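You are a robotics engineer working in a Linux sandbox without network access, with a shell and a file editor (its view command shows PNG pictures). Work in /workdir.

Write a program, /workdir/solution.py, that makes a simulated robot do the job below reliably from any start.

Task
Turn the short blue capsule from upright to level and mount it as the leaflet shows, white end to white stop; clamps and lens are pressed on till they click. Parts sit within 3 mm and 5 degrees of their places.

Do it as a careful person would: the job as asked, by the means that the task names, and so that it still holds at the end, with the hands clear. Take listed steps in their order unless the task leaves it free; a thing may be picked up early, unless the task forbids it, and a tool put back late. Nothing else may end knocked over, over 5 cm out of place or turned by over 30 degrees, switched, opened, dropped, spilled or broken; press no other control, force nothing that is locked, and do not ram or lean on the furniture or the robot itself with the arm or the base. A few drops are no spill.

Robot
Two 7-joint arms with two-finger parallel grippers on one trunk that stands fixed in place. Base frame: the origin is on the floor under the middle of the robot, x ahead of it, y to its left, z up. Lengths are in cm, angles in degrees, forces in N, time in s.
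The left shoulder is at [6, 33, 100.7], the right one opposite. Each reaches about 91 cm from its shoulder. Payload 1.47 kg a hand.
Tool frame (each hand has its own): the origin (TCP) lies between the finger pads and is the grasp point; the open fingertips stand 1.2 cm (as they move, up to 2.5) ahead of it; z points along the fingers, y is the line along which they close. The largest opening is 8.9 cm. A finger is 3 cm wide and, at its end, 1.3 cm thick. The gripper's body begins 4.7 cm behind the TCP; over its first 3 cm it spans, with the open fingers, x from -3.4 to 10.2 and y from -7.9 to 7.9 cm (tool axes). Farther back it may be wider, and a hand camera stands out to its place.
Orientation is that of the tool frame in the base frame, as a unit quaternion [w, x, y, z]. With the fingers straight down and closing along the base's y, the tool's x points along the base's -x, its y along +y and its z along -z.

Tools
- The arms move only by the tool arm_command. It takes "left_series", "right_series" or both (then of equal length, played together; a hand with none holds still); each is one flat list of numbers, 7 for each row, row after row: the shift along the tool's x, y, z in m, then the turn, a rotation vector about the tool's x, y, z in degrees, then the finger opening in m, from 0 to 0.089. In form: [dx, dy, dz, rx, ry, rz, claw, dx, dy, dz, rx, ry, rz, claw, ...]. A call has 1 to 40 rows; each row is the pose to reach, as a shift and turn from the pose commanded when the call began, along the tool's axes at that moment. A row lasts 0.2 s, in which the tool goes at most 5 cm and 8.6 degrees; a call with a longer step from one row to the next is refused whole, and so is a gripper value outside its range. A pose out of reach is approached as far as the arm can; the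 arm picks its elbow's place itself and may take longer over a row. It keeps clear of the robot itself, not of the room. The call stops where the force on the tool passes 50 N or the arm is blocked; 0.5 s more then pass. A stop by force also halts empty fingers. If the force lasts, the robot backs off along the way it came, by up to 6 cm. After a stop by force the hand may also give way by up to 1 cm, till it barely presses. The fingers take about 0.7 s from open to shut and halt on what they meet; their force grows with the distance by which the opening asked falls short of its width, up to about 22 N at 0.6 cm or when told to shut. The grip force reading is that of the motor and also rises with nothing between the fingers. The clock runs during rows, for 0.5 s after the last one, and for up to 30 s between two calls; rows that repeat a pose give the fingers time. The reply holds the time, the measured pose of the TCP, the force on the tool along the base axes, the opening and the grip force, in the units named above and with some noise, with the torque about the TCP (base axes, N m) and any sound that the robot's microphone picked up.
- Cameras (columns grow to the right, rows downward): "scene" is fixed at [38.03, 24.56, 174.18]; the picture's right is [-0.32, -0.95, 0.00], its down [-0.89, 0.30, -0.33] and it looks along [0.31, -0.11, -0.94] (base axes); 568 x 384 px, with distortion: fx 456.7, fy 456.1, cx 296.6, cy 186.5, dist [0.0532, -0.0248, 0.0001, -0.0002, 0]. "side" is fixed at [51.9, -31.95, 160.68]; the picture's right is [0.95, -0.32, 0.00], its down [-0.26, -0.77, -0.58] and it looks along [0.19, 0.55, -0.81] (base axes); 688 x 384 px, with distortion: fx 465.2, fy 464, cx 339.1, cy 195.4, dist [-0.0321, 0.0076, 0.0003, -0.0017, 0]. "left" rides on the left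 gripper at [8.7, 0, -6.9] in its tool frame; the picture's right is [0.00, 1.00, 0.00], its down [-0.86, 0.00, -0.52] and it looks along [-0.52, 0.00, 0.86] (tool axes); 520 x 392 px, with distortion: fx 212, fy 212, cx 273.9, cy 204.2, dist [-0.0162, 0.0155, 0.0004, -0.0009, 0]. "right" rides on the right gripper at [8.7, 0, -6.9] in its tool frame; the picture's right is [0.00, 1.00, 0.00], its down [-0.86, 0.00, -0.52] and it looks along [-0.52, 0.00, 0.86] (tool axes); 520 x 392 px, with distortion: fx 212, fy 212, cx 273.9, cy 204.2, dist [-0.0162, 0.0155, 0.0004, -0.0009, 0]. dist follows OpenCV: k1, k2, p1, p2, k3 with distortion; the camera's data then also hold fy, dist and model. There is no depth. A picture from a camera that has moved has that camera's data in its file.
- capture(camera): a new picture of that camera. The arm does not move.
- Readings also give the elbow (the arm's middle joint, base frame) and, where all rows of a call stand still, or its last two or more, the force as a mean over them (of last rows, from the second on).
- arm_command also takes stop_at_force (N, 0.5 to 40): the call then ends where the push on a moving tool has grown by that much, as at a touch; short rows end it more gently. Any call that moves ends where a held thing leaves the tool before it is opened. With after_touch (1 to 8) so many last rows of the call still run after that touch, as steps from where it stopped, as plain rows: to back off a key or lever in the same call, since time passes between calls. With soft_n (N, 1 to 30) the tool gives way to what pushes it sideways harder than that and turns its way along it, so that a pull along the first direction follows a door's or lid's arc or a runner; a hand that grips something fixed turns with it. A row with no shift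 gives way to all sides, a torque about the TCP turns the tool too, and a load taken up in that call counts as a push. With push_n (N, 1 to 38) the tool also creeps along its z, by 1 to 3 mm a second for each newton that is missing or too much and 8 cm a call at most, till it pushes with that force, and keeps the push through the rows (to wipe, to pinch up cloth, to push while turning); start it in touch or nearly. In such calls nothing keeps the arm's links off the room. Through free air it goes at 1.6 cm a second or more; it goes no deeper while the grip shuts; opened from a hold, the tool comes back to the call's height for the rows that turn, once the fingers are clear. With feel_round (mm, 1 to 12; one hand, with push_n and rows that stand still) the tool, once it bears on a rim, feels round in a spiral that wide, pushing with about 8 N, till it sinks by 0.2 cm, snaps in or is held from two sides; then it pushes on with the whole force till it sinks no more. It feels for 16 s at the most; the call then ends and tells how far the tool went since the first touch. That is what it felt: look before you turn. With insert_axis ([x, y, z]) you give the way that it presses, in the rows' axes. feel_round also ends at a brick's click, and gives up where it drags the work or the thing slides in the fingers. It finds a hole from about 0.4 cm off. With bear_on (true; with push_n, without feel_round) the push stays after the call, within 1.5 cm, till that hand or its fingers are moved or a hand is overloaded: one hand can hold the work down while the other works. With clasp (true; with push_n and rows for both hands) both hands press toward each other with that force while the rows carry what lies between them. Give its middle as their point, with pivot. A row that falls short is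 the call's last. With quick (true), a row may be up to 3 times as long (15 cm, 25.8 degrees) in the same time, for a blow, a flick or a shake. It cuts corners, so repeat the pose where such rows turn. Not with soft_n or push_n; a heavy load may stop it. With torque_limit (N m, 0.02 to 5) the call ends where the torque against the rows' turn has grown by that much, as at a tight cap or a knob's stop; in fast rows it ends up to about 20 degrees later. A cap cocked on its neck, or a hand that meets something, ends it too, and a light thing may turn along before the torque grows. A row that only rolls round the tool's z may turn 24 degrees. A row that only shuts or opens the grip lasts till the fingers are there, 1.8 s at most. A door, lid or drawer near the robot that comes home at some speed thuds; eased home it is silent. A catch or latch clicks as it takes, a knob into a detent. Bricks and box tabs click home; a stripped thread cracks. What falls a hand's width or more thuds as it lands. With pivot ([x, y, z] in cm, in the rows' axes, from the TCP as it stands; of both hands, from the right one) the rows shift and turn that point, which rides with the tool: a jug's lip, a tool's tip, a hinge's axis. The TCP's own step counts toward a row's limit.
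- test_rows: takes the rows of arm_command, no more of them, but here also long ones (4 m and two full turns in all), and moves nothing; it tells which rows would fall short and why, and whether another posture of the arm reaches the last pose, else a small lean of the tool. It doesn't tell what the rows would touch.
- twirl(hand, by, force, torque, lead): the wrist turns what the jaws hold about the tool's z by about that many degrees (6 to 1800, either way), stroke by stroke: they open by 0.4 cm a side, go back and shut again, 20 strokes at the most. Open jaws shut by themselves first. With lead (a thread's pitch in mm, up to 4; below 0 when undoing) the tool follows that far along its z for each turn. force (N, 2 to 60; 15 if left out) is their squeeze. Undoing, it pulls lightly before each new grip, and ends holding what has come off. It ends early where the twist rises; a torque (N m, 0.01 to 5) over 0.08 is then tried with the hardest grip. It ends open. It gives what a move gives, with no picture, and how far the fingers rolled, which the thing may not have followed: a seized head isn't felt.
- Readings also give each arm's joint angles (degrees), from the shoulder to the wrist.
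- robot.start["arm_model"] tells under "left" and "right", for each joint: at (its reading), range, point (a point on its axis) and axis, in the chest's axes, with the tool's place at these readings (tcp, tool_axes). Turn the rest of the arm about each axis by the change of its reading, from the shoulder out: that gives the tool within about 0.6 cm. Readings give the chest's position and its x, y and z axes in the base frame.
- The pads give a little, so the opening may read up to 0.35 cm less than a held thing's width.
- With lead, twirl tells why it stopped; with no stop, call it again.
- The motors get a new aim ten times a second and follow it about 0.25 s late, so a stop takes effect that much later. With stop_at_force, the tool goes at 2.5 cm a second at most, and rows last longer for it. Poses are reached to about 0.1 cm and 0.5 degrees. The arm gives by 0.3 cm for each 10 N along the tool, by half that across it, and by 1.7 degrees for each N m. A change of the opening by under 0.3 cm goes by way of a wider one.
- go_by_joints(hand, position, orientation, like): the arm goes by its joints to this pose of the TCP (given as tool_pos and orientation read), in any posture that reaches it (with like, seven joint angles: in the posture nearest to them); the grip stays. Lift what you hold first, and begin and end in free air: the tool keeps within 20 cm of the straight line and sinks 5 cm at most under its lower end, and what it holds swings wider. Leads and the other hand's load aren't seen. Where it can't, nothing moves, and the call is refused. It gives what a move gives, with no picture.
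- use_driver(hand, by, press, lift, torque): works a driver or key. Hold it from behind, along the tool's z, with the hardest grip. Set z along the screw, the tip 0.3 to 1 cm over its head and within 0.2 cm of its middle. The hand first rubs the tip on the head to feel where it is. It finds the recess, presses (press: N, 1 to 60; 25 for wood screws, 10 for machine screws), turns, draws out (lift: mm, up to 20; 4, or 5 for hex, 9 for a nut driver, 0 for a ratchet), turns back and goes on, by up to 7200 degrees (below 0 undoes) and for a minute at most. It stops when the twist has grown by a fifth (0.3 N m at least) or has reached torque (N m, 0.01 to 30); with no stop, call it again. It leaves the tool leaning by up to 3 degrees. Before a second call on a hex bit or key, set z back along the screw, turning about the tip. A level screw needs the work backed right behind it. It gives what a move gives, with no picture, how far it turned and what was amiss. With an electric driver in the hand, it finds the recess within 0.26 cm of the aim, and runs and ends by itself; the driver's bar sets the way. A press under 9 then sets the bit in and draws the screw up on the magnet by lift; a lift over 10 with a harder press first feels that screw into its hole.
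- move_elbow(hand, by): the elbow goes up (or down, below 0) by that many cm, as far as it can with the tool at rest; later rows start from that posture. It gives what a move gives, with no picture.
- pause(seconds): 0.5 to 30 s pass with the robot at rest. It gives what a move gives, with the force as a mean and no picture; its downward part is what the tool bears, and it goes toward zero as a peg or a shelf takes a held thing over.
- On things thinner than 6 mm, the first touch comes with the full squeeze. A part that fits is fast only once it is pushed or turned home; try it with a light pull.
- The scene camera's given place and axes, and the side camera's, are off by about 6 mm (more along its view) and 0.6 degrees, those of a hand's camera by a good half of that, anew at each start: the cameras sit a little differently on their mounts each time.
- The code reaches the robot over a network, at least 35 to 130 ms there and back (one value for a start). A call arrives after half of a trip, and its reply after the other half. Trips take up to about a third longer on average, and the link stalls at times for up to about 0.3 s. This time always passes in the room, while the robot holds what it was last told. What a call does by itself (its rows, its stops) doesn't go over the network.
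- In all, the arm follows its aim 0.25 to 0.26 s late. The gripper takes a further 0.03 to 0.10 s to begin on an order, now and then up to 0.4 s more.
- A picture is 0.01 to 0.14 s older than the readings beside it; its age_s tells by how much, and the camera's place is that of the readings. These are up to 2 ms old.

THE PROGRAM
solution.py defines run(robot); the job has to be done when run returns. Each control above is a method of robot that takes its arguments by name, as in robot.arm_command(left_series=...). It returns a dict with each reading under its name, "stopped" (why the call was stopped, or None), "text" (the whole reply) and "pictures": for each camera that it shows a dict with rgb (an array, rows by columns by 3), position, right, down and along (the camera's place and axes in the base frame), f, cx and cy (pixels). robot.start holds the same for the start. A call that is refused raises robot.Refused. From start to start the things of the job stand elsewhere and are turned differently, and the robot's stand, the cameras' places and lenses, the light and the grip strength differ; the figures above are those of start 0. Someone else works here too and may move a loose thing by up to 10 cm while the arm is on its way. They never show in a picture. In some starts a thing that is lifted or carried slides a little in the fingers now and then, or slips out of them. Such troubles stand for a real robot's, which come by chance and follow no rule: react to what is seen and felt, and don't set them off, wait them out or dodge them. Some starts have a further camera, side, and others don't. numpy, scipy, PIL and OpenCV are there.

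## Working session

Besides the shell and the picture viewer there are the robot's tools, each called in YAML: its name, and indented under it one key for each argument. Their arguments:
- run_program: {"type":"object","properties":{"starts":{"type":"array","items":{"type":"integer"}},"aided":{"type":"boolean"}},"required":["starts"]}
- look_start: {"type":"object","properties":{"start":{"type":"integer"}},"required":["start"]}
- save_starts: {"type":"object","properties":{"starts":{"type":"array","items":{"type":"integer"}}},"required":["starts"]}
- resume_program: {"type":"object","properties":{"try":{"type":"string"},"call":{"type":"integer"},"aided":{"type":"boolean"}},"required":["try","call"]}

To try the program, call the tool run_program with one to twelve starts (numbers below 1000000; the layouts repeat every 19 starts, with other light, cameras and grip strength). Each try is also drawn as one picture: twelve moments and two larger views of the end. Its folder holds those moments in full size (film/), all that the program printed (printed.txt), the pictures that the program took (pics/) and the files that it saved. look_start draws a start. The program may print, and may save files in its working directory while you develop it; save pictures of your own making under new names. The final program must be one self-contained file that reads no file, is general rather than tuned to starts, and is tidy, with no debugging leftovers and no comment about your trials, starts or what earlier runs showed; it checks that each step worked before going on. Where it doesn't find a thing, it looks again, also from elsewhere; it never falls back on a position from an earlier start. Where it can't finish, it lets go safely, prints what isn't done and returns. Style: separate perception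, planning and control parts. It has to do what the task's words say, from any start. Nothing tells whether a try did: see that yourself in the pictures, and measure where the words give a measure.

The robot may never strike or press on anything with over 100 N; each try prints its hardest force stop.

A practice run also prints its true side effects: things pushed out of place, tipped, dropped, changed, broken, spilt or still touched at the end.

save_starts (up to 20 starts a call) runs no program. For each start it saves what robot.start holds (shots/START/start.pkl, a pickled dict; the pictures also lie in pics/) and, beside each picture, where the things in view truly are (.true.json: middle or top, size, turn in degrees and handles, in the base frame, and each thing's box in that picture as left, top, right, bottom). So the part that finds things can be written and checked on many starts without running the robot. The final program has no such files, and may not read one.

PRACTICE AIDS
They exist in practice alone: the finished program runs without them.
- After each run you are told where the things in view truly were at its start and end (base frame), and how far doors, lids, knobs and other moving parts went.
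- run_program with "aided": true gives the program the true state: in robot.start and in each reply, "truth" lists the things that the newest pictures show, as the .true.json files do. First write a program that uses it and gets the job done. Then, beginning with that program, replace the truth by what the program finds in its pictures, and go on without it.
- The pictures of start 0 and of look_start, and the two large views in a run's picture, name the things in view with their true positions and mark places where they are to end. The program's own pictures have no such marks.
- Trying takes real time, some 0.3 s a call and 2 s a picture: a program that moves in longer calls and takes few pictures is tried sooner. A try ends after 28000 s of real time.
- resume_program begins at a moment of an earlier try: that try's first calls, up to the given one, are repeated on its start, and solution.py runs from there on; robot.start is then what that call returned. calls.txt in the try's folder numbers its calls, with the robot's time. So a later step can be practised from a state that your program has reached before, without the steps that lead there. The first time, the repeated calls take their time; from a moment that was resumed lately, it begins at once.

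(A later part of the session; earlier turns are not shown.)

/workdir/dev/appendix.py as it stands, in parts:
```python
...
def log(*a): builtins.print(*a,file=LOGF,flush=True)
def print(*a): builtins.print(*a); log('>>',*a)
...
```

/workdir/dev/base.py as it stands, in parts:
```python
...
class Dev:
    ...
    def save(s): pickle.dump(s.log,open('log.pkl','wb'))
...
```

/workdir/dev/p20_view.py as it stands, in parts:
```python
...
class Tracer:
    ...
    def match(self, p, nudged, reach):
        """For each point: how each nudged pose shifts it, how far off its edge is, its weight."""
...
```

```bash
cd /workdir/runs; python - <<'P'
import glob,re,collections,numpy as np
E=[];C=collections.Counter()
for f in sorted(glob.glob('0[23]*_start*/log.txt')):
    for l in open(f):
        m=re.match(r"   #\d+ t=\S+ . (\w+) (\{.*?\})? ?at \[.*?\] e\[(.*?)\] F\[.*?\] w\S+ (.*)",l)
        if not m: continue
        e=np.linalg.norm([float(x) for x in m[3].split()]); rest=m[4]
        if 'stopped' not in rest and 'push_n' not in (m[2] or ''):
            E.append(e)
            if e>0.33: print(f[:13],l[:230].rstrip())
        for x in re.findall(r"\['(.*)'\]",rest): C[re.sub(r'[-\d.]+','N',x)[:140]]+=1
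E=np.array(E); print(len(E),np.percentile(E,[50,90,99,99.9]))
for k,v in C.most_common(25): print(v,k)
P
```

```text
024_start11/l    #83 t=180.0 l rows6  at [68.47 14.66 78.62] e[-0.06  0.02 -0.43] F[-0.2  -0.25 -1.06] w5.55
024_start11/l    #99 t=213.2 l rows1  at [62.95 23.42 98.13] e[ 0.02  0.38 -0.05] F[ 0.03 -0.05 -0.03] w5.15
024_start11/l    #208 t=398.4 l rows6  at [64.68 15.89 83.61] e[ 0.   -0.   -0.41] F[-1.84 -0.63  2.5 ] w2.82
024_start12/l    #75 t=149.3 r rows6  at [ 72.69 -16.29  78.93] e[ 0.02 -0.02 -0.36] F[-0.64 -0.33  0.36] w5.6
024_start12/l    #189 t=330.0 r rows3  at [ 72.42 -16.05  83.82] e[ 0.17 -0.14  0.25] F[ 0.1 -0.7 -0.8] w2.22
024_start12/l    #190 t=330.9 r rows1  at [ 72.42 -16.05  83.85] e[ 0.17 -0.14  0.28] F[ 0.18 -0.06 -0.57] w4.61
024_start3/lo    #94 t=194.7 r rows6  at [ 71.52 -10.01  78.81] e[-0.01 -0.01 -0.43] F[ 2.63  1.51 -0.01] w5.62
024_start3/lo    #236 t=446.2 r rows6  at [74.67 -8.   83.59] e[-0.01  0.   -0.41] F[ 1.35 -1.42  2.23] w2.83
024_start3/lo    #239 t=451.7 r rows6  at [74.64 -7.99 83.59] e[-0.03  0.01 -0.44] F[ 2.85 -0.79 -2.37] w2.83
024_start3/lo    #246 t=463.8 r rows9  at [73.09 -9.14 89.26] e[ 0.19 -0.1   0.31] F[ 0.8  0.3 -0.5] w5.2
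024_start3/lo    #277 t=516.7 r rows6  at [ 70.72 -11.05  83.51] e[ 0.08 -0.12 -0.31] F[-0.39  0.06 -5.06] w2.18
024_start5/lo    #48 t=94.8 r rows3  at [60.58 -4.14 82.44] e[-0.09  0.08 -0.39] F[ 0.1  0.5 -0.7] w5.58
024_start5/lo    #54 t=106.3 r rows9  at [60.08 -7.34 85.02] e[-0.19  0.02 -0.37] F[-0.1 -0.6 -0.2] w8.83
024_start5/lo    #84 t=153.4 l rows3  at [61.85  2.28 85.66] e[ 0.25  0.   -0.31] F[-0.7  0.1  0.5] w2.8
024_start5/lo    #163 t=283.8 r rows6  at [59.99 -3.26 83.51] e[ 0.05  0.23 -0.27] F[ 0.41 -0.66 -4.72] w2.17
024_start5/lo    #168 t=291.9 r rows9  at [59.14 -4.88 89.13] e[0.12 0.16 0.3 ] F[ 0.4 -0.4  0.3] w4.61
024_start9/lo    #157 t=316.3 r rows6  at [ 73.47 -11.43  78.83] e[-0.07  0.02 -0.34] F[ 0.96 -2.71  0.25] w5.6
024_start9/lo    #158 t=317.3 r rows1  at [ 73.4  -11.31  78.87] e[-0.14  0.14 -0.3 ] F[-0.03 -1.15 -0.15] w8.9
024_start9/lo    #187 t=370.8 r goj  at [ 57.94 -38.14 100.06] e[ 0.    0.43 -0.19] F[-0.1  0.2 -0.6] w8.9 q[-10   9   4 100  -1  71 -73]
024_start9/lo    #791 t=1468.8 r rows4  at [ 68.68 -14.02  89.61] e[0.32 0.01 0.95] F[-2.7 -0.1 11.7] w2.81   ['heard: snap']
024_start9/lo    #792 t=1470.8 r rows7  at [ 68.32 -14.03  93.1 ] e[-0.36 -0.01 -0.92] F[0.4 0.7 0.9] w2.81
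024_start9/lo    #819 t=1511.1 r rows4  at [ 68.52 -14.04  88.9 ] e[0.11 0.1  0.9 ] F[-3.  -0.6 11.9] w2.82
024_start9/lo    #820 t=1513.1 r rows7  at [ 68.6  -14.14  92.5 ] e[ 0.08 -0.1  -0.86] F[ 0.2  0.7 -0.2] w2.82
024_start9/lo    #851 t=1564.8 r rows4  at [ 68.11 -14.32  89.24] e[-0.03 -0.03  1.04] F[-2.7 -0.9 11.2] w2.8
024_start9/lo    #852 t=1566.8 r rows7  at [ 68.21 -14.35  92.56] e[ 0.1  -0.03 -0.99] F[ 0.5  0.2 -0.7] w2.8
024_start9/lo    #861 t=1580.7 r rows9  at [57.19 -1.8  88.66] e[ 0.24  0.25 -0.06] F[ 0.5 -0.7  0.8] w5.18
024_start9/lo    #878 t=1607.5 r rows4  at [ 68.76 -13.89  89.12] e[0.09 0.12 1.01] F[-2.2  0.1 11.5] w2.82
024_start9/lo    #879 t=1609.5 r rows7  at [ 68.65 -13.91  92.38] e[-0.11 -0.02 -1.09] F[0.  1.  0.1] w2.82
025_start11/l    #43 t=108.1 r rows7  at [60.15 -6.07 78.82] e[-0.4  -0.07  0.04] F[ 0.1 -0.2 -0.9] w5.57
025_start11/l    #54 t=136.3 l goj  at [58.63 35.26 99.7 ] e[ 0.07 -0.33  0.04] F[-0.4 -0.3 -0.6] w8.87 q[ -5  10   2 100   0  70  20]
025_start2/lo    #54 t=117.1 l rows6  at [63.32  2.73 79.29] e[-0.   -0.01 -0.38] F[-2.26  0.55 -0.49] w5.59
025_start4/lo    #109 t=235.0 r rows6  at [66.89 -8.47 87.55] e[-0.33  0.13 -0.12] F[-0.5 -0.4 -1.8] w5.6
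025_start4/lo    #118 t=251.2 r rows6  at [67.41 -8.51 79.14] e[-0.15  0.05 -0.46] F[1.15 0.51 0.52] w5.6
025_start4/lo    #187 t=369.5 l rows6  at [68.38 -3.12 79.24] e[ 0.22 -0.06  0.24] F[ 1.41 -2.   -0.33] w7.81
025_start9/lo    #88 t=194.2 r rows6  at [ 73.01 -11.71  79.16] e[-0.09  0.07 -0.33] F[ 2.31 -1.44  1.06] w5.61
025_start9/lo    #153 t=313.3 r rows4  at [ 68.58 -13.91  87.33] e[-0.11  0.14  0.33] F[-0.4  0.   0.1] w8.89
025_start9/lo    #208 t=405.7 r rows6  at [77.12 -9.76 79.14] e[0.14 0.06 0.34] F[ 1.81  0.96 -1.5 ] w7.77
025_start9/lo    #330 t=660.5 l rows9  at [59.04  4.69 91.49] e[-0.07 -0.18  0.29] F[-0.1  0.8  0.5] w4.17
025_start9/lo    #446 t=904.3 r rows6  at [ 72.66 -12.41  83.47] e[-0.02 -0.03 -0.4 ] F[1.63 2.27 0.43] w2.14
025_start9/lo    #448 t=907.9 r rows6  at [ 72.63 -12.44  83.49] e[-0.03 -0.03 -0.42] F[ 0.62  0.72 -4.11] w2.14
025_start9/lo    #450 t=910.9 r rows6  at [ 72.59 -12.33  83.61] e[-0.04  0.11  0.41] F[-0.09 -0.13 -5.12] w2.14
026_start11/l    #89 t=207.2 l rows6  at [67.91 14.68 79.27] e[-0.03  0.01 -0.42] F[ 0.93 -1.9   2.34] w5.6
026_start11/l    #93 t=214.9 l rows8  at [65.47 15.5  95.97] e[ 0.35 -0.03  0.15] F[-0.8  1.  -0.7] w8.84
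026_start11/l    #121 t=270.2 l rows5  at [64.57 15.84 81.52] e[ 0.23 -0.03 -0.26] F[-0.1 -0.6 -0.9] w7.8
026_start11/l    #127 t=280.5 l rows6  at [64.39 15.88 79.96] e[ 0.06 -0.05  0.33] F[-3.16  0.16  0.58] w7.8
026_start11/l    #161 t=335.7 l rows3  at [72.99 13.35 80.53] e[ 0.18  0.04 -0.41] F[-0.6 -1.2 -1.1] w7.8
026_start11/l    #165 t=343.4 l rows6  at [72.84 13.25 78.97] e[ 0.01 -0.01 -0.39] F[-2.47  0.21  2.  ] w7.8
026_start14/l    #63 t=149.6 l rows6  at [66.7  -0.3  78.64] e[-0.03  0.02 -0.4 ] F[ 0.63 -0.17  0.77] w5.63
026_start14/l    #126 t=254.9 l rows5  at [71.24 -1.81 80.88] e[ 0.07 -0.05 -0.44] F[-0.5 -0.4 -0.6] w7.83
026_start14/l    #163 t=324.4 l rows6  at [66.74 -0.18 84.42] e[-0.06  0.04 -0.47] F[ 0.35 -0.35  3.34] w2.13
026_start14/l    #164 t=326.2 l rows6  at [66.73 -0.4  84.31] e[-0.01 -0.22 -0.25] F[ 0.02 -0.05  2.65] w2.13
026_start14/l    #165 t=328.1 l rows6  at [66.73 -0.41 84.31] e[-0.01 -0.23 -0.36] F[ 0.18 -0.11  2.41] w2.13
026_start14/l    #170 t=336.3 l rows3  at [66.58  0.14 85.25] e[-0.05  0.33  0.04] F[-0.2  0.4  0.8] w2.13
026_start14/l    #175 t=346.9 l rows6  at [66.72 -0.09 84.3 ] e[-0.04  0.05 -0.53] F[ 0.8  -0.72  3.44] w2.13
026_start14/l    #179 t=354.3 l rows6  at [66.45  0.09 84.77] e[-0.27  0.18 -0.22] F[-0.01  0.07 -0.1 ] w2.13
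026_start14/l    #197 t=381.0 l rows6  at [66.97 -0.04 84.37] e[ 0.02  0.29 -0.48] F[ 0.71 -0.21  2.78] w2.13
026_start14/l    #200 t=386.5 l rows6  at [66.76 -0.16 84.5 ] e[-0.21 -0.12 -0.3 ] F[-0.02  0.01 -0.2 ] w2.13
026_start14/l    #209 t=403.2 l rows6  at [66.96 -0.06 84.33] e[-0.01  0.11 -0.37] F[ 0.65 -0.94  2.85] w2.13
026_start14/l    #213 t=410.8 l rows6  at [66.7  -0.02 84.65] e[-0.26  0.04 -0.34] F[ 0.22 -0.13  0.14] w2.13
026_start14/l    #231 t=437.5 l rows6  at [66.78 -0.44 84.32] e[-0.02 -0.1  -0.62] F[ 0.52 -0.49  3.04] w2.13
026_start14/l    #234 t=443.0 l rows6  at [66.73 -0.16 84.58] e[-0.05  0.28 -0.19] F[0.09 0.11 0.  ] w2.13
026_start14/l    #235 t=444.8 l rows6  at [66.69 -0.17 84.7 ] e[-0.09  0.27 -0.29] F[-0.23 -0.21 -0.14] w2.13
026_start14/l    #244 t=461.7 l rows6  at [66.81 -0.22 84.26] e[-0.03  0.11 -0.56] F[0.42 0.03 2.78] w2.13
026_start15/l    #54 t=116.0 l rows6  at [67.86  0.25 79.1 ] e[-0.01  0.   -0.44] F[0.51 2.3  0.4 ] w5.58
026_start15/l    #89 t=182.5 r rows6  at [64.05  0.05 78.67] e[ 0.03  0.02 -0.34] F[-3.01 -2.53  1.19] w7.8
026_start15/l    #90 t=184.2 r rows6  at [64.06  0.05 78.72] e[ 0.04  0.02 -0.51] F[ 0.81  0.16 -4.09] w7.8
026_start15/l    #92 t=187.1 r rows6  at [63.77  0.21 78.62] e[-0.29  0.16  0.12] F[-0.93 -1.34 -0.85] w7.8
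026_start16/l    #48 t=112.5 l rows6  at [62.   -5.77 78.9 ] e[-0.02  0.03 -0.41] F[ 2.11 -1.65  2.6 ] w5.61
026_start17/l    #75 t=157.5 l rows6  at [70.77 -2.22 87.56] e[-0.    0.34  0.01] F[-1.   0.  -2.3] w5.62
026_start17/l    #84 t=173.7 l rows6  at [70.85 -2.7  79.95] e[-0.03  0.03 -0.44] F[ 1.22 -1.43  1.91] w5.62
026_start17/l    #85 t=175.4 l rows6  at [70.64 -2.75 79.69] e[-0.21 -0.05 -0.4 ] F[ 2.75 -2.76 -0.12] w5.62
026_start18/l    #113 t=239.8 r rows6  at [69.12  0.43 78.82] e[-0.03 -0.   -0.37] F[ 2.39 -0.43  1.67] w5.6
026_start18/l    #182 t=356.8 l rows3  at [72.46  3.59 79.81] e[0.19 0.28 0.08] F[ 0.3  0.1 -4.1] w7.8
026_start18/l    #183 t=358.6 l rows6  at [72.44  3.62 79.81] e[0.17 0.31 0.24] F[-0.17  0.25  0.97] w7.8
026_start6/lo    #84 t=185.0 r rows6  at [69.28 -3.34 78.63] e[ 0.    0.01 -0.39] F[-1.13 -0.54  2.26] w5.58
026_start6/lo    #118 t=243.2 r rows6  at [70.62  0.45 79.33] e[ 0.    0.   -0.38] F[0.58 2.57 2.3 ] w7.8
026_start8/lo    #104 t=268.7 r rows1  at [56.52 13.01 79.76] e[0.57 0.25 1.38] F[ 6.46  4.57 12.89] w8.51
026_start8/lo    #105 t=271.1 r rows9  at [52.35  8.02 78.84] e[-0.42 -0.33 -1.37] F[-0.5  0.8 -0.6] w8.83
026_start8/lo    #127 t=327.9 r goj  at [58.37 13.18 87.33] e[-0.08 -0.34  0.06] F[ 0.  -0.7 -0.8] w8.83 q[ 31  54   8  54  14  72 -92]
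026_start8/lo    #129 t=330.7 r rows3  at [58.42 13.94 87.39] e[-0.03  0.42  0.12] F[ 0.4  0.5 -0.1] w8.83
026_start8/lo    #131 t=334.6 r rows12 {'stop_at_force': 6} at [58.41 13.66 82.38] e[ 0.19 -0.2  -0.29] F[0.1 0.  0.2] w8.83
026_start8/lo    #154 t=373.9 r rows6  at [ 73.56 -14.37  79.09] e[-0.03  0.01 -0.42] F[ 1.44 -1.51  2.15] w5.58
026_start8/lo    #250 t=540.9 r rows6  at [ 78.14 -15.24  79.37] e[ 0.31  0.08 -0.14] F[-0.17  0.43 -5.57] w7.8
026_start8/lo    #253 t=545.0 r rows1  at [ 78.08 -15.38  79.39] e[ 0.25 -0.06  0.22] F[ 0.6   0.19 -0.35] w8.87
026_start8/lo    #303 t=624.4 r rows5  at [ 73.13 -14.97  85.17] e[ 0.19  0.29 -0.01] F[ 0.   0.4 -0.8] w2.17
026_start8/lo    #323 t=660.6 r rows7  at [ 72.77 -14.9   83.74] e[ 0.    0.   -0.34] F[0.02 0.28 5.83] w2.17
026_start8/lo    #324 t=662.4 r rows6  at [ 72.75 -15.02  83.76] e[-0.02 -0.12 -0.56] F[0.66 0.2  3.16] w2.17
031_start0/lo    #88 t=190.6 l rows6  at [70.94  9.55 79.08] e[ 0.01  0.   -0.44] F[-1.38 -1.89  2.22] w5.61
031_start0/lo    #202 t=414.8 l goj  at [57.21 -3.26 86.96] e[ 0.04 -0.26 -0.21] F[-0.2  0.4  0.4] w8.88 q[37 30  0 94 -8 48 42]
031_start0/lo    #262 t=529.3 l rows7  at [68.14 13.07 78.92] e[-0.01 -0.   -0.51] F[-4.25  2.17  5.98] w7.77
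031_start0/lo    #264 t=532.8 l rows6  at [68.15 13.1  78.92] e[ 0.01  0.03 -0.46] F[ 0.48 -2.17  0.25] w7.77
031_start0/lo    #391 t=794.6 l rows7  at [57.27  0.19 86.96] e[-0.07  0.15 -0.35] F[ 0.  -0.1 -0.2] w2.14   ['stops so far: 1, the hardest at 59 N']
031_start0/lo    #495 t=1095.2 r goj  at [ 57.74 -39.3   99.78] e[ 0.09  0.44 -0.06] F[-0.5 -0.7 -0.7] w4.17 q[-18  17   3  91  17  83  26]  ['stops so far: 2, the hardest at 59 N']
031_start1/lo    #87 t=189.8 r rows6  at [ 69.4  -12.43  78.95] e[-0.02  0.   -0.37] F[2.37 2.3  0.86] w5.59
031_start1/lo    #91 t=196.7 r rows8  at [ 70.32 -12.82  90.31] e[-0.06  0.1  -5.38] F[0.3 0.  0.1] w8.91   ['right hand out of reach, approached as far as the arm can: row 4 (row 4: the arm is stretched; short by 1.1 cm and 0.0 degrees)']
031_start1/lo    #372 t=742.0 r rows7  at [ 65.17 -10.35  78.99] e[ 0.01 -0.   -0.47] F[-5.55 -3.66  7.03] w7.81
031_start1/lo    #374 t=745.6 r rows6  at [ 65.16 -10.36  79.01] e[-0.01 -0.01 -0.33] F[-1.59 -2.33  0.98] w7.81
031_start1/lo    #375 t=747.4 r rows6  at [ 65.16 -10.35  79.04] e[-0.01  0.   -0.52] F[-1.36 -2.15 -0.95] w7.81
031_start1/lo    #382 t=758.4 r rows8 {'stop_at_force': 6} at [ 64.88 -10.26  86.18] e[-0.24  0.06  0.22] F[-0.4 -0.4 -0.4] w7.81
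031_start1/lo    #391 t=772.0 r rows6  at [ 65.33 -10.26  79.1 ] e[ 0.26 -0.08 -0.23] F[-0.88 -0.93 -4.17] w7.81
031_start1/lo    #396 t=780.0 r rows8  at [62.98 -9.36 84.71] e[-0.45  0.02  0.34] F[ 0.2  0.6 -0.2] w8.88
031_start1/lo    #545 t=1095.0 r rows6  at [ 69.38 -12.06  83.45] e[ 0.13  0.14 -0.42] F[ 0.59 -1.29 -3.43] w2.18
031_start1/lo    #550 t=1103.0 r rows8  at [ 68.42 -11.43  89.44] e[-0.23 -0.11  0.35] F[-0.2  0.1  0. ] w4.61
031_start3/lo    #104 t=229.8 r rows6  at [71.51 -9.84 78.91] e[ 0.    0.01 -0.42] F[-1.1  -0.78  2.87] w5.59
031_start3/lo    #200 t=418.8 r rows7  at [ 67.71 -12.52  79.03] e[ 0.    0.   -0.49] F[-4.16 -0.62  6.39] w7.81
031_start3/lo    #202 t=422.4 r rows6  at [ 67.69 -12.52  79.04] e[-0.02  0.   -0.34] F[-0.05  0.24  0.39] w7.81
031_start3/lo    #203 t=424.3 r rows6  at [ 67.5  -12.51  79.08] e[-0.21  0.01 -0.52] F[ 0.01 -0.01 -0.25] w7.81
031_start3/lo    #216 t=446.1 r rows3 {'stop_at_force': 6} at [ 67.65 -12.42  83.66] e[ 0.16 -0.05  0.3 ] F[1.  0.8 2.7] w2.77
031_start3/lo    #250 t=513.0 r rows7  at [ 67.3  -12.56  79.02] e[ 0.    0.   -0.42] F[-3.93  1.55  7.18] w7.8
031_start3/lo    #252 t=516.7 r rows6  at [ 67.29 -12.57  79.03] e[-0.01 -0.01 -0.42] F[-0.5   2.92  1.44] w7.8
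031_start3/lo    #339 t=674.0 r rows7  at [75.23 -7.74 79.2 ] e[-0.   -0.   -0.41] F[-6.32 -0.64  7.91] w7.8
031_start3/lo    #341 t=677.7 r rows6  at [75.23 -7.74 79.21] e[ 0.    0.   -0.37] F[-3.3   0.74  3.28] w7.8
031_start3/lo    #346 t=686.1 r rows9  at [73.32 -8.94 84.55] e[-0.15 -0.09 -0.28] F[ 0.7 -0.4  0.4] w8.92
031_start5/lo    #77 t=180.4 l rows6  at [61.11 -2.42 78.18] e[ 0.   -0.   -0.36] F[-2.9   0.4   1.16] w5.6
031_start5/lo    #121 t=276.7 l rows7  at [59.97 20.86 79.51] e[ 0.77 -0.14  1.41] F[ 7.   0.2 15.1] w7.81
031_start5/lo    #122 t=279.3 l rows10  at [59.37 21.06 85.29] e[-0.6   0.2  -1.42] F[ 0.  -0.3 -0.5] w7.81
031_start5/lo    #250 t=512.9 r goj  at [ 58.83 -40.49 100.88] e[0.16 0.29 0.1 ] F[ 0.2  0.8 -0.7] w8.87 q[-4 16 -1 89 -7 81 69]
031_start5/lo    #313 t=632.9 r rows7  at [60.2  -6.77 78.78] e[ 0.   0.  -0.5] F[-2.82 -1.63  5.52] w7.79
031_start5/lo    #316 t=638.3 r rows6  at [60.22 -6.67 78.99] e[ 0.02  0.1  -0.33] F[-0.32  0.19 -5.14] w7.79
031_start7/lo    #100 t=223.3 l goj  at [ 64.09  18.22 105.88] e[-0.2   0.11 -0.24] F[0.3 0.8 0.4] w6.86 q[ 16  25  26  92 -78  93  76]
031_start7/lo    #172 t=346.1 r rows6  at [68.47  1.46 79.92] e[-0.    0.   -0.41] F[2.82 0.57 1.42] w5.6
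031_start7/lo    #300 t=596.5 l rows7  at [68.13  6.68 79.01] e[ 0.01  0.01 -0.49] F[-6.28  2.33  7.3 ] w7.83
031_start7/lo    #302 t=600.0 l rows6  at [68.12  6.68 79.01] e[-0.01  0.   -0.39] F[-0.22  0.02  0.17] w7.83
031_start7/lo    #376 t=728.2 r rows6  at [68.63 -2.42 79.03] e[-0.18  0.34 -0.12] F[ 0.76 -1.2  -3.92] w7.8
031_start7/lo    #378 t=731.1 r rows6  at [68.62 -2.47 79.04] e[-0.01 -0.05  0.33] F[-0.42  1.89 -2.39] w7.8
031_start7/lo    #379 t=732.9 r rows6  at [68.63 -2.47 79.04] e[ 0.   -0.05  0.41] F[-3.84  0.36  1.66] w7.8
031_start7/lo    #488 t=980.2 r goj  at [ 34.36 -61.02 107.25] e[-0.05  0.36  0.01] F[-0.2 -1.   0.3] w4.24 q[-43 -15  -2 116   0  80   1]
031_start7/lo    #526 t=1034.5 l rows3  at [68.33  2.1  88.45] e[-0.05 -0.16  0.33] F[ 0.4 -0.2  0.5] w2.15
031_start8/lo    #337 t=732.2 r rows9  at [ 78.6  -31.5   95.66] e[-0.27  0.08 -0.25] F[ 1.4 -0.7 -0.5] w8.84
031_start8/lo    #365 t=791.3 r rows9  at [ 78.65 -31.85  95.42] e[-0.4  -0.04 -0.49] F[-0.5  0.1  0.3] w8.85   ['right hand out of reach, approached as far as the arm can: row 8 (row 8: the arm is stretched; short by 0.6 cm and 0.0 degrees)']
031_start8/lo    #394 t=853.2 r rows9  at [ 78.93 -32.13  95.36] e[-0.28  0.   -0.55] F[ 0.1 -0.7 -1.2] w8.9   ['right hand out of reach, approached as far as the arm can: row 8 (row 8: the arm is stretched; short by 0.6 cm and 0.0 degrees)']
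< truncated lines 132-134 >
... -7.2  95.51] e[-0.05  0.07 -0.32] F[0.1 0.  0.5] w8.83
032_start100/    #83 t=161.8 l rows9  at [61.39  2.26 84.51] e[-0.29  0.04 -0.16] F[-0.4 -0.4 -0.2] w8.88
032_start100/    #150 t=280.9 r rows6  at [60.94 -2.5  83.48] e[-0.01  0.   -0.33] F[ 0.13  0.09 -1.34] w2.22
032_start100/    #151 t=282.7 r rows6  at [60.9  -2.45 83.57] e[-0.05  0.05 -0.46] F[ 0.31  0.02 -4.53] w2.22
032_start101/    #45 t=93.4 r rows5  at [ 63.11 -28.38  87.12] e[ 0.29 -0.01 -0.19] F[ 1.2 -0.2  0. ] w8.83
032_start101/    #78 t=151.7 r rows6  at [69.34 -3.37 78.98] e[-0.02 -0.02 -0.4 ] F[0.54 1.23 2.23] w5.58
032_start101/    #169 t=307.5 r rows6  at [67.91 -7.8  79.05] e[ 0.03  0.   -0.43] F[-3.3  -0.85  0.27] w7.79
032_start102/    #50 t=98.8 r rows6  at [68.44  1.53 79.21] e[-0.12  0.06 -0.35] F[0.03 0.04 2.53] w5.61
032_start103/    #51 t=106.2 r rows6  at [ 73.15 -14.36  79.31] e[ 0.02 -0.01 -0.36] F[1.64 1.53 2.12] w5.63
032_start104/    #97 t=188.6 r rows6  at [ 72.89 -11.84  78.86] e[-0.02 -0.02 -0.4 ] F[-0.22  2.2   2.41] w5.56
032_start104/    #99 t=191.5 r rows1  at [ 72.82 -12.    78.66] e[-0.07 -0.16 -0.3 ] F[ 0.15 -0.34 -0.08] w8.88
032_start104/    #101 t=196.2 r rows8  at [ 72.24 -12.42  95.4 ] e[ 0.24 -0.15 -0.26] F[-1.2 -0.1 -0.8] w8.88
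032_start104/    #215 t=414.0 r rows5  at [76.79 -9.8  80.84] e[ 0.01 -0.04 -0.33] F[ 0.  -1.  -0.3] w7.8
032_start104/    #218 t=419.2 r rows6  at [76.59 -9.83 79.23] e[-0.05  0.18 -0.28] F[ 1.26  0.66 -4.18] w7.8
032_start104/    #255 t=485.0 r rows5  at [ 72.82 -11.97  85.12] e[-0.1   0.    0.34] F[-1.  -0.2 -0.3] w2.22
032_start105/    #82 t=171.6 r rows9  at [67.74 -7.36 84.5 ] e[-0.15  0.11 -0.36] F[ 0.6 -0.3  0.7] w8.87
032_start105/    #98 t=211.1 l rows9 {'stop_at_force': 6} at [72.47 26.8  83.78] e[-0.31  0.14 -0.13] F[-0.1  0.5  0.6] w8.86
032_start105/    #144 t=293.8 r rows5  at [ 64.39 -10.8   80.39] e[-0.13  0.04 -0.31] F[ 1.7 -2.2 -0.6] w7.81
032_start105/    #270 t=522.0 l rows6  at [67.55 -7.3  83.65] e[ 0.12  0.06 -0.41] F[ 0.29 -0.8   1.71] w2.16
032_start106/    #80 t=166.1 l rows1  at [68.42 14.59 78.39] e[-0.16  0.09 -0.58] F[ 0.65 -0.42  0.28] w8.89
032_start106/    #111 t=226.4 l rows6  at [64.28 15.79 78.72] e[ 0.01 -0.01 -0.33] F[-3.07  2.4   1.08] w7.8
032_start106/    #112 t=228.2 l rows6  at [64.23 15.85 78.83] e[-0.04  0.05 -0.44] F[-1.52  1.32 -3.27] w7.8
032_start106/    #149 t=286.4 l rows6  at [72.83 13.12 79.64] e[-0.    0.   -0.37] F[-1.44  0.42  2.33] w7.79
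032_start106/    #152 t=291.9 l rows6  at [73.02 13.21 79.74] e[ 0.19  0.09 -0.31] F[-0.31 -0.14 -6.  ] w7.79
032_start106/    #157 t=300.1 l rows9  at [71.86 13.48 85.5 ] e[-0.24  0.    0.3 ] F[-0.1  0.  -0.9] w8.89
032_start106/    #192 t=361.0 l rows6  at [68.28 14.53 84.35] e[-0.14 -0.01 -0.49] F[ 0.6  -0.35  3.85] w2.2
032_start106/    #205 t=379.8 l rows3  at [67.96 14.7  88.54] e[-0.32  0.16  0.06] F[-0.2 -0.3 -0.1] w2.2
032_start106/    #223 t=408.0 l rows7  at [68.44 14.5  84.37] e[-0.03  0.01 -0.33] F[ 0.98 -0.35  4.36] w2.2
032_start106/    #224 t=409.8 l rows6  at [68.53 14.6  84.4 ] e[ 0.06  0.11 -0.48] F[ 0.72 -0.15  3.1 ] w2.2
032_start106/    #226 t=413.4 l rows6  at [68.24 14.64 84.46] e[-0.29  0.04 -0.16] F[0.26 0.15 1.29] w2.2
032_start106/    #229 t=418.8 l rows6  at [68.28 14.63 85.04] e[-0.25  0.03 -0.24] F[0.23 0.02 0.06] w2.17
032_start106/    #231 t=421.4 l rows4  at [67.91 14.88 84.87] e[-0.24  0.23 -0.21] F[-0.1  0.6 -0.9] w2.17
032_start107/    #83 t=167.9 r rows6  at [ 72.82 -16.32  78.85] e[ 0.    0.01 -0.38] F[ 0.2  -0.89  0.89] w5.6
032_start107/    #112 t=219.5 r rows6  at [ 69.69 -13.03  78.82] e[ 0.09 -0.23 -0.33] F[-0.23  0.13 -5.07] w7.81
032_start107/    #115 t=224.4 r rows6  at [ 69.73 -12.76  78.76] e[0.04 0.27 0.27] F[-0.32  0.67 -1.14] w7.81
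032_start107/    #175 t=330.0 r rows6  at [ 75.71 -19.74  79.29] e[ 0.01 -0.   -0.38] F[-5.35  0.27  2.13] w7.81
032_start107/    #178 t=335.5 r rows6  at [ 75.84 -19.65  79.38] e[ 0.13  0.09 -0.3 ] F[-0.11  0.04 -6.54] w7.81
032_start107/    #215 t=402.1 r rows6  at [ 72.83 -16.22  83.61] e[-0.01 -0.01 -0.38] F[ 0.63 -0.01  0.94] w2.21
032_start108/    #53 t=106.5 r rows6  at [ 62.75 -10.34  79.11] e[ 0.01  0.   -0.37] F[-2.59  0.41  0.1 ] w5.6
032_start108/    #90 t=174.3 l rows6  at [64.26 -4.79 79.07] e[-0.13  0.01 -0.51] F[ 0.43  1.2  -3.75] w7.84
032_start109/    #85 t=172.1 r rows9  at [65.67  0.03 84.42] e[-0.04  0.   -0.5 ] F[-0.3  0.3  0.3] w8.9
032_start109/    #154 t=288.5 l rows6  at [71.19 -1.68 79.42] e[ 0.   -0.   -0.45] F[-1.97  0.94  2.39] w7.79
032_start109/    #190 t=349.2 l rows6  at [66.55 -0.23 83.72] e[-0.02  0.03 -0.36] F[ 0.18 -0.32  0.86] w2.19
032_start110/    #50 t=100.2 l rows6  at [67.78  0.18 79.1 ] e[ 0.16 -0.04 -0.34] F[ 0.5  -0.01  1.09] w5.6
032_start110/    #153 t=281.9 r rows6  at [68.29  0.3  83.53] e[-0.03 -0.06 -0.4 ] F[-0.07  0.19  1.01] w2.19
032_start111/    #47 t=99.3 l rows9  at [58.78 -8.1  83.87] e[-0.16  0.06 -0.5 ] F[-0.3 -0.5 -0.4] w8.9
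034_start112/    #85 t=186.2 l rows6  at [70.7  -2.42 78.83] e[-0.04  0.04 -0.4 ] F[ 0.9  -1.42  2.07] w5.58
034_start112/    #151 t=292.3 l rows6  at [72.77 -6.47 79.37] e[ 0.01 -0.   -0.4 ] F[-4.11  1.06  2.39] w7.78
034_start113/    #75 t=159.1 r rows6  at [69.15  0.58 78.87] e[ 0.   -0.02 -0.4 ] F[0.15 0.18 2.52] w5.64
034_start114/    #53 t=118.5 l rows6  at [71.    9.94 79.29] e[-0.02 -0.   -0.39] F[-0.8   0.39  2.45] w5.6
034_start114/    #126 t=235.6 l rows6  at [74.04  5.91 79.26] e[ 0.01 -0.   -0.38] F[-3.45  2.81  1.84] w7.78
034_start114/    #128 t=239.2 l rows6  at [74.09  5.74 79.32] e[ 0.05 -0.17 -0.38] F[-0.18  0.37 -5.82] w7.78
034_start114/    #131 t=243.9 l rows6  at [74.03  5.89 79.28] e[-0.06  0.15  0.33] F[-1.92  1.72  1.4 ] w7.78
034_start115/    #42 t=97.4 r rows9  at [ 66.92 -18.05  92.66] e[ 0.16 -0.28  0.09] F[0.2 0.7 0.5] w8.89
034_start115/    #194 t=388.9 r rows5  at [ 69.2  -12.48  81.6 ] e[-0.04 -0.17 -0.39] F[-0.4 -1.  -1.3] w5.61
034_start115/    #205 t=409.0 r rows6  at [ 69.14 -12.16  79.11] e[-0.05  0.06 -0.41] F[0.33 0.27 0.74] w5.61
034_start116/    #54 t=120.5 l rows1  at [63.03  2.57 79.13] e[-0.24 -0.2  -0.47] F[ 0.31 -0.18  0.07] w8.84
034_start116/    #116 t=220.3 l rows6  at [62.33 -2.43 78.78] e[ 0.   -0.01 -0.4 ] F[0.88 3.65 0.72] w7.8
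034_start116/    #118 t=223.8 l rows6  at [62.41 -2.5  78.87] e[ 0.08 -0.07 -0.35] F[-0.16  0.23 -6.46] w7.8
034_start116/    #123 t=231.8 l rows9  at [62.17 -2.5  84.74] e[-0.23 -0.04  0.29] F[-0.2  0.1  1.1] w8.88
034_start116/    #155 t=313.8 r goj  at [ 61.64 -31.91  99.98] e[-0.01  0.37 -0.03] F[0.8 1.2 0.6] w8.89 q[ 1 12  1 98 -1 66  1]
034_start117/    #76 t=170.2 r rows6  at [71.65 -9.86 78.9 ] e[-0.01  0.   -0.33] F[ 1.81 -1.18  1.92] w5.59
034_start117/    #77 t=171.6 r rows1  at [71.63 -9.87 78.89] e[-0.03 -0.01 -0.34] F[-0.01 -0.17  0.44] w8.88
034_start117/    #78 t=174.0 r rows9  at [ 70.74 -10.19  84.62] e[-0.06  0.14 -0.53] F[-0.4  0.4  0.1] w8.88
034_start117/    #195 t=384.2 r rows5  at [75.4  -7.5  80.86] e[ 0.01 -0.   -0.41] F[ 0.4 -1.4 -0.4] w7.81
034_start117/    #198 t=389.6 r rows6  at [75.16 -7.52 79.37] e[-0.26  0.18 -0.16] F[ 0.73 -0.43 -5.06] w7.81
034_start118/    #46 t=92.1 r rows5  at [67.54 -9.39 80.5 ] e[ 0.16 -0.18 -0.3 ] F[ 0.7  0.4 -1.3] w5.62
034_start118/    #52 t=103.0 r rows6  at [67.24 -9.19 79.24] e[ 0.   -0.   -0.39] F[0.66 0.11 0.84] w5.62
034_start118/    #84 t=158.4 r rows6  at [68.33 -3.51 79.27] e[-0.01  0.   -0.34] F[ 2.41 -1.25  2.19] w7.83
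034_start118/    #85 t=160.2 r rows6  at [68.33 -3.5  79.27] e[-0.01  0.01 -0.43] F[-0.08 -2.69  0.91] w7.83
034_start118/    #154 t=274.6 l rows9  at [65.36 -7.13 89.5 ] e[ 0.08 -0.2   0.28] F[-0.7  0.1 -0.4] w4.61
034_start130/    #54 t=120.2 l rows6  at [62.6  -5.26 78.67] e[-0.1   0.3  -0.38] F[ 0.98 -1.38  0.46] w5.55
034_start131/    #82 t=182.7 l rows6  at [70.9  -2.7  79.01] e[ 0.    0.01 -0.37] F[-2.09 -0.64  2.56] w5.58
034_start131/    #117 t=239.9 l rows9  at [68.34  2.52 85.06] e[0.09 0.29 0.14] F[-0.4  0.  -0.3] w8.89
034_start131/    #188 t=357.5 r rows6  at [70.5  -2.76 83.61] e[0.1  0.21 0.28] F[ 0.82  0.63 -1.29] w2.17
034_start132/    #75 t=154.2 r rows1  at [69.09  0.51 78.81] e[-0.14 -0.03 -0.38] F[-0.06 -0.01  0.34] w8.87
034_start132/    #174 t=319.9 l rows6  at [69.13  0.73 83.51] e[ 0.   -0.   -0.36] F[ 0.26 -0.31  2.81] w2.21
034_start133/    #94 t=206.7 l rows5  at [71.23  9.4  81.62] e[-0.05  0.21 -0.28] F[ 0.5  1.2 -1.6] w5.59
034_start133/    #98 t=213.0 l rows5  at [71.19  9.12 81.65] e[ 0.05 -0.31 -0.13] F[-0.1  0.4 -2.6] w5.59
034_start133/    #102 t=219.1 l rows5  at [71.12  9.22 81.49] e[ 0.12 -0.02 -0.39] F[-0.3  0.5 -2.2] w5.59
034_start133/    #116 t=243.1 l rows5  at [71.33  9.43 81.41] e[-0.21  0.05 -0.34] F[-0.2  0.8 -1.8] w5.59
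034_start133/    #120 t=249.5 l rows5  at [71.49  9.4  81.51] e[-0.17 -0.14 -0.29] F[ 0.3  0.8 -2.5] w5.59
034_start133/    #124 t=255.9 l rows5  at [71.48  9.54 81.17] e[ 0.04  0.02 -0.51] F[-0.4 -1.4 -1.3] w5.59
034_start133/    #128 t=262.9 l rows5  at [71.36  9.95 80.26] e[ 0.02  0.39 -0.05] F[ 1.3  0.3 -1.5] w5.59
034_start133/    #134 t=273.1 l rows1  at [71.26  9.31 78.84] e[ 0.06 -0.04 -0.6 ] F[0.06 0.61 0.57] w8.91
034_start133/    #200 t=389.0 l rows6  at [74.11  5.86 79.87] e[ 0.01 -0.01 -0.44] F[-3.12  1.43  1.53] w7.79
034_start133/    #234 t=447.8 l rows6  at [71.33  9.32 83.62] e[-0.   -0.07 -0.35] F[-0.08 -0.16 -1.32] w2.19
034_start133/    #238 t=454.6 l rows9  at [70.33 10.04 89.67] e[-0.12  0.14  0.29] F[ 0.2 -1.3  0.2] w4.61
034_start211/    #56 t=121.5 l rows6  at [63.34  2.81 79.31] e[ 0.    0.   -0.41] F[-2.62  0.07  1.31] w5.59
034_start211/    #59 t=127.9 l rows8  at [63.72  5.46 96.05] e[-0.13 -0.29  0.23] F[ 0.4 -0.1  0.7] w8.84
034_start211/    #89 t=187.3 l rows1  at [63.73  6.82 79.26] e[-0.1   0.29  0.14] F[-0.03  0.07  0.25] w8.9
034_start211/    #90 t=189.7 l rows9  at [63.86  6.91 85.28] e[0.02 0.32 0.16] F[ 0.4  0.3 -0.9] w8.9
034_start211/    #157 t=303.3 l rows6  at [62.92  2.55 83.59] e[-0.1   0.04 -0.52] F[ 0.03  0.03 -4.61] w2.18
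035_start300/    #53 t=116.4 l rows9  at [64.18  0.04 84.25] e[-0.09 -0.09 -0.4 ] F[-0.5 -0.6 -1.4] w8.87
035_start300/    #83 t=168.6 l rows3  at [63.74  0.08 80.33] e[ 0.06 -0.11 -0.34] F[ 0.1 -0.9 -0.5] w7.79
035_start300/    #119 t=225.1 l rows6  at [73.04  0.59 79.93] e[0.15 0.1  0.39] F[-0.62 -1.74 -0.74] w7.78
035_start301/    #46 t=104.7 l rows6  at [62.67 -5.96 87.3 ] e[-0.06 -0.37 -0.06] F[ 0.7  0.  -1.1] w5.59
035_start301/    #47 t=108.1 l rows12 {'stop_at_force': 6} at [62.73 -4.86 82.8 ] e[-0.03  0.6   0.08] F[ 0.4  0.7 -1. ] w5.59
035_start301/    #91 t=191.1 l rows9  at [62.07 -5.77 84.45] e[-0.18  0.   -0.6 ] F[-0.7  0.3  0.8] w8.89
035_start301/    #190 t=361.4 r rows6  at [62.95 -5.09 83.54] e[-0.24 -0.17 -0.15] F[ 0.87  0.65 -4.26] w2.17
035_start301/    #193 t=365.3 r rows1  at [62.9  -5.05 83.62] e[-0.29 -0.13  0.29] F[-0.2   0.16 -0.23] w4.55
035_start302/    #198 t=423.6 l rows6  at [70.39 -1.92 79.7 ] e[ 0.    0.   -0.38] F[-1.93 -1.85  1.35] w5.59
035_start302/    #201 t=429.5 l rows8  at [69.49  0.07 95.5 ] e[-0.04  0.22 -0.27] F[ 0.2  0.  -0.4] w8.85
035_start302/    #231 t=479.9 l rows6  at [68.76  1.26 79.02] e[ 0.    0.   -0.45] F[-0.14  0.49  2.51] w7.8
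035_start302/    #268 t=538.8 l rows6  at [72.72 -6.3  79.76] e[ 0.    0.   -0.39] F[-2.66  0.64  3.33] w7.82
035_start302/    #271 t=544.2 l rows6  at [72.92 -6.29 79.83] e[ 0.2   0.01 -0.38] F[-0.48 -0.72 -4.54] w7.82
035_start304/    #54 t=117.0 l rows9  at [69.12 12.28 84.32] e[ 0.06 -0.06 -0.43] F[ 0.1 -0.5  0.2] w8.84
035_start304/    #120 t=225.4 l rows5  at [73.97  5.73 80.9 ] e[-0.05 -0.22 -0.37] F[ 0.  -0.6 -1. ] w7.81
035_start304/    #125 t=234.7 l rows6  at [73.88  5.97 79.29] e[ 0.01  0.01 -0.38] F[-1.04 -2.81  2.42] w7.81
035_start304/    #176 t=323.3 l rows6  at [71.07  9.5  83.44] e[-0.05  0.01 -0.45] F[ 2.11 -2.27  0.41] w2.15
035_start304/    #178 t=326.1 l rows3  at [71.27  9.67 83.67] e[0.2  0.17 0.24] F[-1.4  0.  -1.4] w2.15
035_start305/    #49 t=107.0 r rows1  at [ 68.69 -11.99  79.14] e[-0.04 -0.01 -0.36] F[0.15 0.01 0.15] w8.83
035_start305/    #81 t=163.8 r rows6  at [ 73.47 -14.22  79.2 ] e[ 0.   0.  -0.4] F[-4.6   0.33  2.18] w7.81
035_start305/    #158 t=298.9 l rows6  at [ 68.84 -12.14  83.74] e[ 0.   -0.   -0.39] F[ 2.52 -1.92  1.51] w2.21
035_start305/    #160 t=302.4 l rows6  at [ 68.79 -12.1   83.68] e[-0.05  0.04 -0.5 ] F[ 2.56 -1.42 -1.96] w2.21
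035_start305/    #164 t=309.0 l rows6  at [ 68.74 -12.    83.69] e[-0.05  0.1   0.4 ] F[ 0.41 -0.27 -0.79] w2.21
035_start306/    #56 t=128.6 l rows6  at [63.41  3.13 79.67] e[ 0.    0.   -0.37] F[-2.82 -0.35  1.58] w5.6
035_start306/    #247 t=493.1 r rows9  at [62.35  1.11 89.46] e[-0.33  0.11 -0.07] F[-0.1 -0.8 -0.4] w4.55
035_start307/    #181 t=399.9 r rows6  at [ 70.46 -10.68  79.26] e[-0.07  0.03 -0.54] F[ 1.48 -0.59  1.16] w5.6
035_start307/    #240 t=506.0 r rows3  at [ 67.65 -12.31  80.39] e[ 0.02 -0.01 -0.38] F[ 1.3 -1.  -0.4] w7.82
035_start307/    #245 t=514.9 r rows6  at [ 67.71 -12.23  78.84] e[-0.01 -0.01 -0.35] F[-0.37  0.19  2.24] w7.82
035_start307/    #246 t=516.8 r rows6  at [ 67.7  -12.23  78.84] e[-0.02 -0.01 -0.44] F[-1.17 -1.8   0.99] w7.82
035_start307/    #306 t=620.7 r rows3  at [75.28 -7.5  79.26] e[0.26 0.24 0.01] F[-1.6 -0.4 -1.3] w7.8
035_start307/    #338 t=674.8 r rows6  at [71.24 -9.94 83.81] e[-0.05  0.   -0.37] F[ 0.45 -0.6   0.9 ] w2.16
035_start308/    #51 t=113.5 r rows6  at [67.18 -9.33 79.17] e[-0.16 -0.03 -0.36] F[1.21 0.58 2.65] w5.61
035_start309/    #124 t=262.0 r rows6  at [60.95 -2.72 79.25] e[ 0.    0.02 -0.35] F[-0.94 -0.01  0.34] w5.61
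035_start310/    #77 t=167.3 r rows6  at [69.43 -3.32 78.8 ] e[-0.    0.01 -0.33] F[-2.99  0.67  1.  ] w5.58
035_start310/    #78 t=168.5 r rows1  at [69.47 -3.49 78.64] e[ 0.04 -0.16 -0.49] F[-0.34  0.02  0.15] w8.9
035_start310/    #116 t=233.6 r rows6  at [70.7   0.68 79.45] e[0.08 0.19 0.32] F[ 0.91  2.42 -0.21] w7.78
035_start310/    #179 t=350.8 r rows4  at [67.31 -8.94 87.56] e[ 0.03 -0.12  0.38] F[ 0.  -0.2  0. ] w8.87
035_start311/    #53 t=114.7 r rows9  at [68.67 -1.75 84.04] e[-0.11 -0.27 -0.56] F[-1.8 -0.5  0.6] w8.89
035_start311/    #54 t=116.8 r rows8  at [69.12 -1.35 95.91] e[0.34 0.13 0.08] F[-0.7  0.3 -0.1] w8.89
035_start311/    #117 t=228.1 l rows6  at [68.59 -2.14 79.22] e[-0.17 -0.04 -0.3 ] F[ 1.13  0.81 -4.12] w7.82
11106 [0.12083046 0.2236068  0.40393063 0.90771034]
234 stops so far: N, the hardest at N N
161 heard: snap
6 heard: thud
5 heard: pop
3 right hand out of reach, approached as far as the arm can: row N (row N: the arm is stretched; short by N cm and N degrees)
2 heard: thud, thud
1 heard: pop, pop, pop', 'stops so far: N, the hardest at N N
1 heard: snap', 'stops so far: N, the hardest at N N
1 heard: pop', 'stops so far: N, the hardest at N N
1 heard: thud, thud', 'stops so far: N, the hardest at N N
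```

```bash
cd /workdir; python - <<'P'
from PIL import Image
import glob
ims=[Image.open(sorted(glob.glob(f'shots/{s}/pics/*scene*.png'))[0]).convert('RGB').resize((380,257)) for s in range(19)]
M=Image.new('RGB',(380*4,257*5))
for i,im in enumerate(ims): M.paste(im,(380*(i%4),257*(i//4)))
M.save('m1.png')
P
```

```text
(no output)
```

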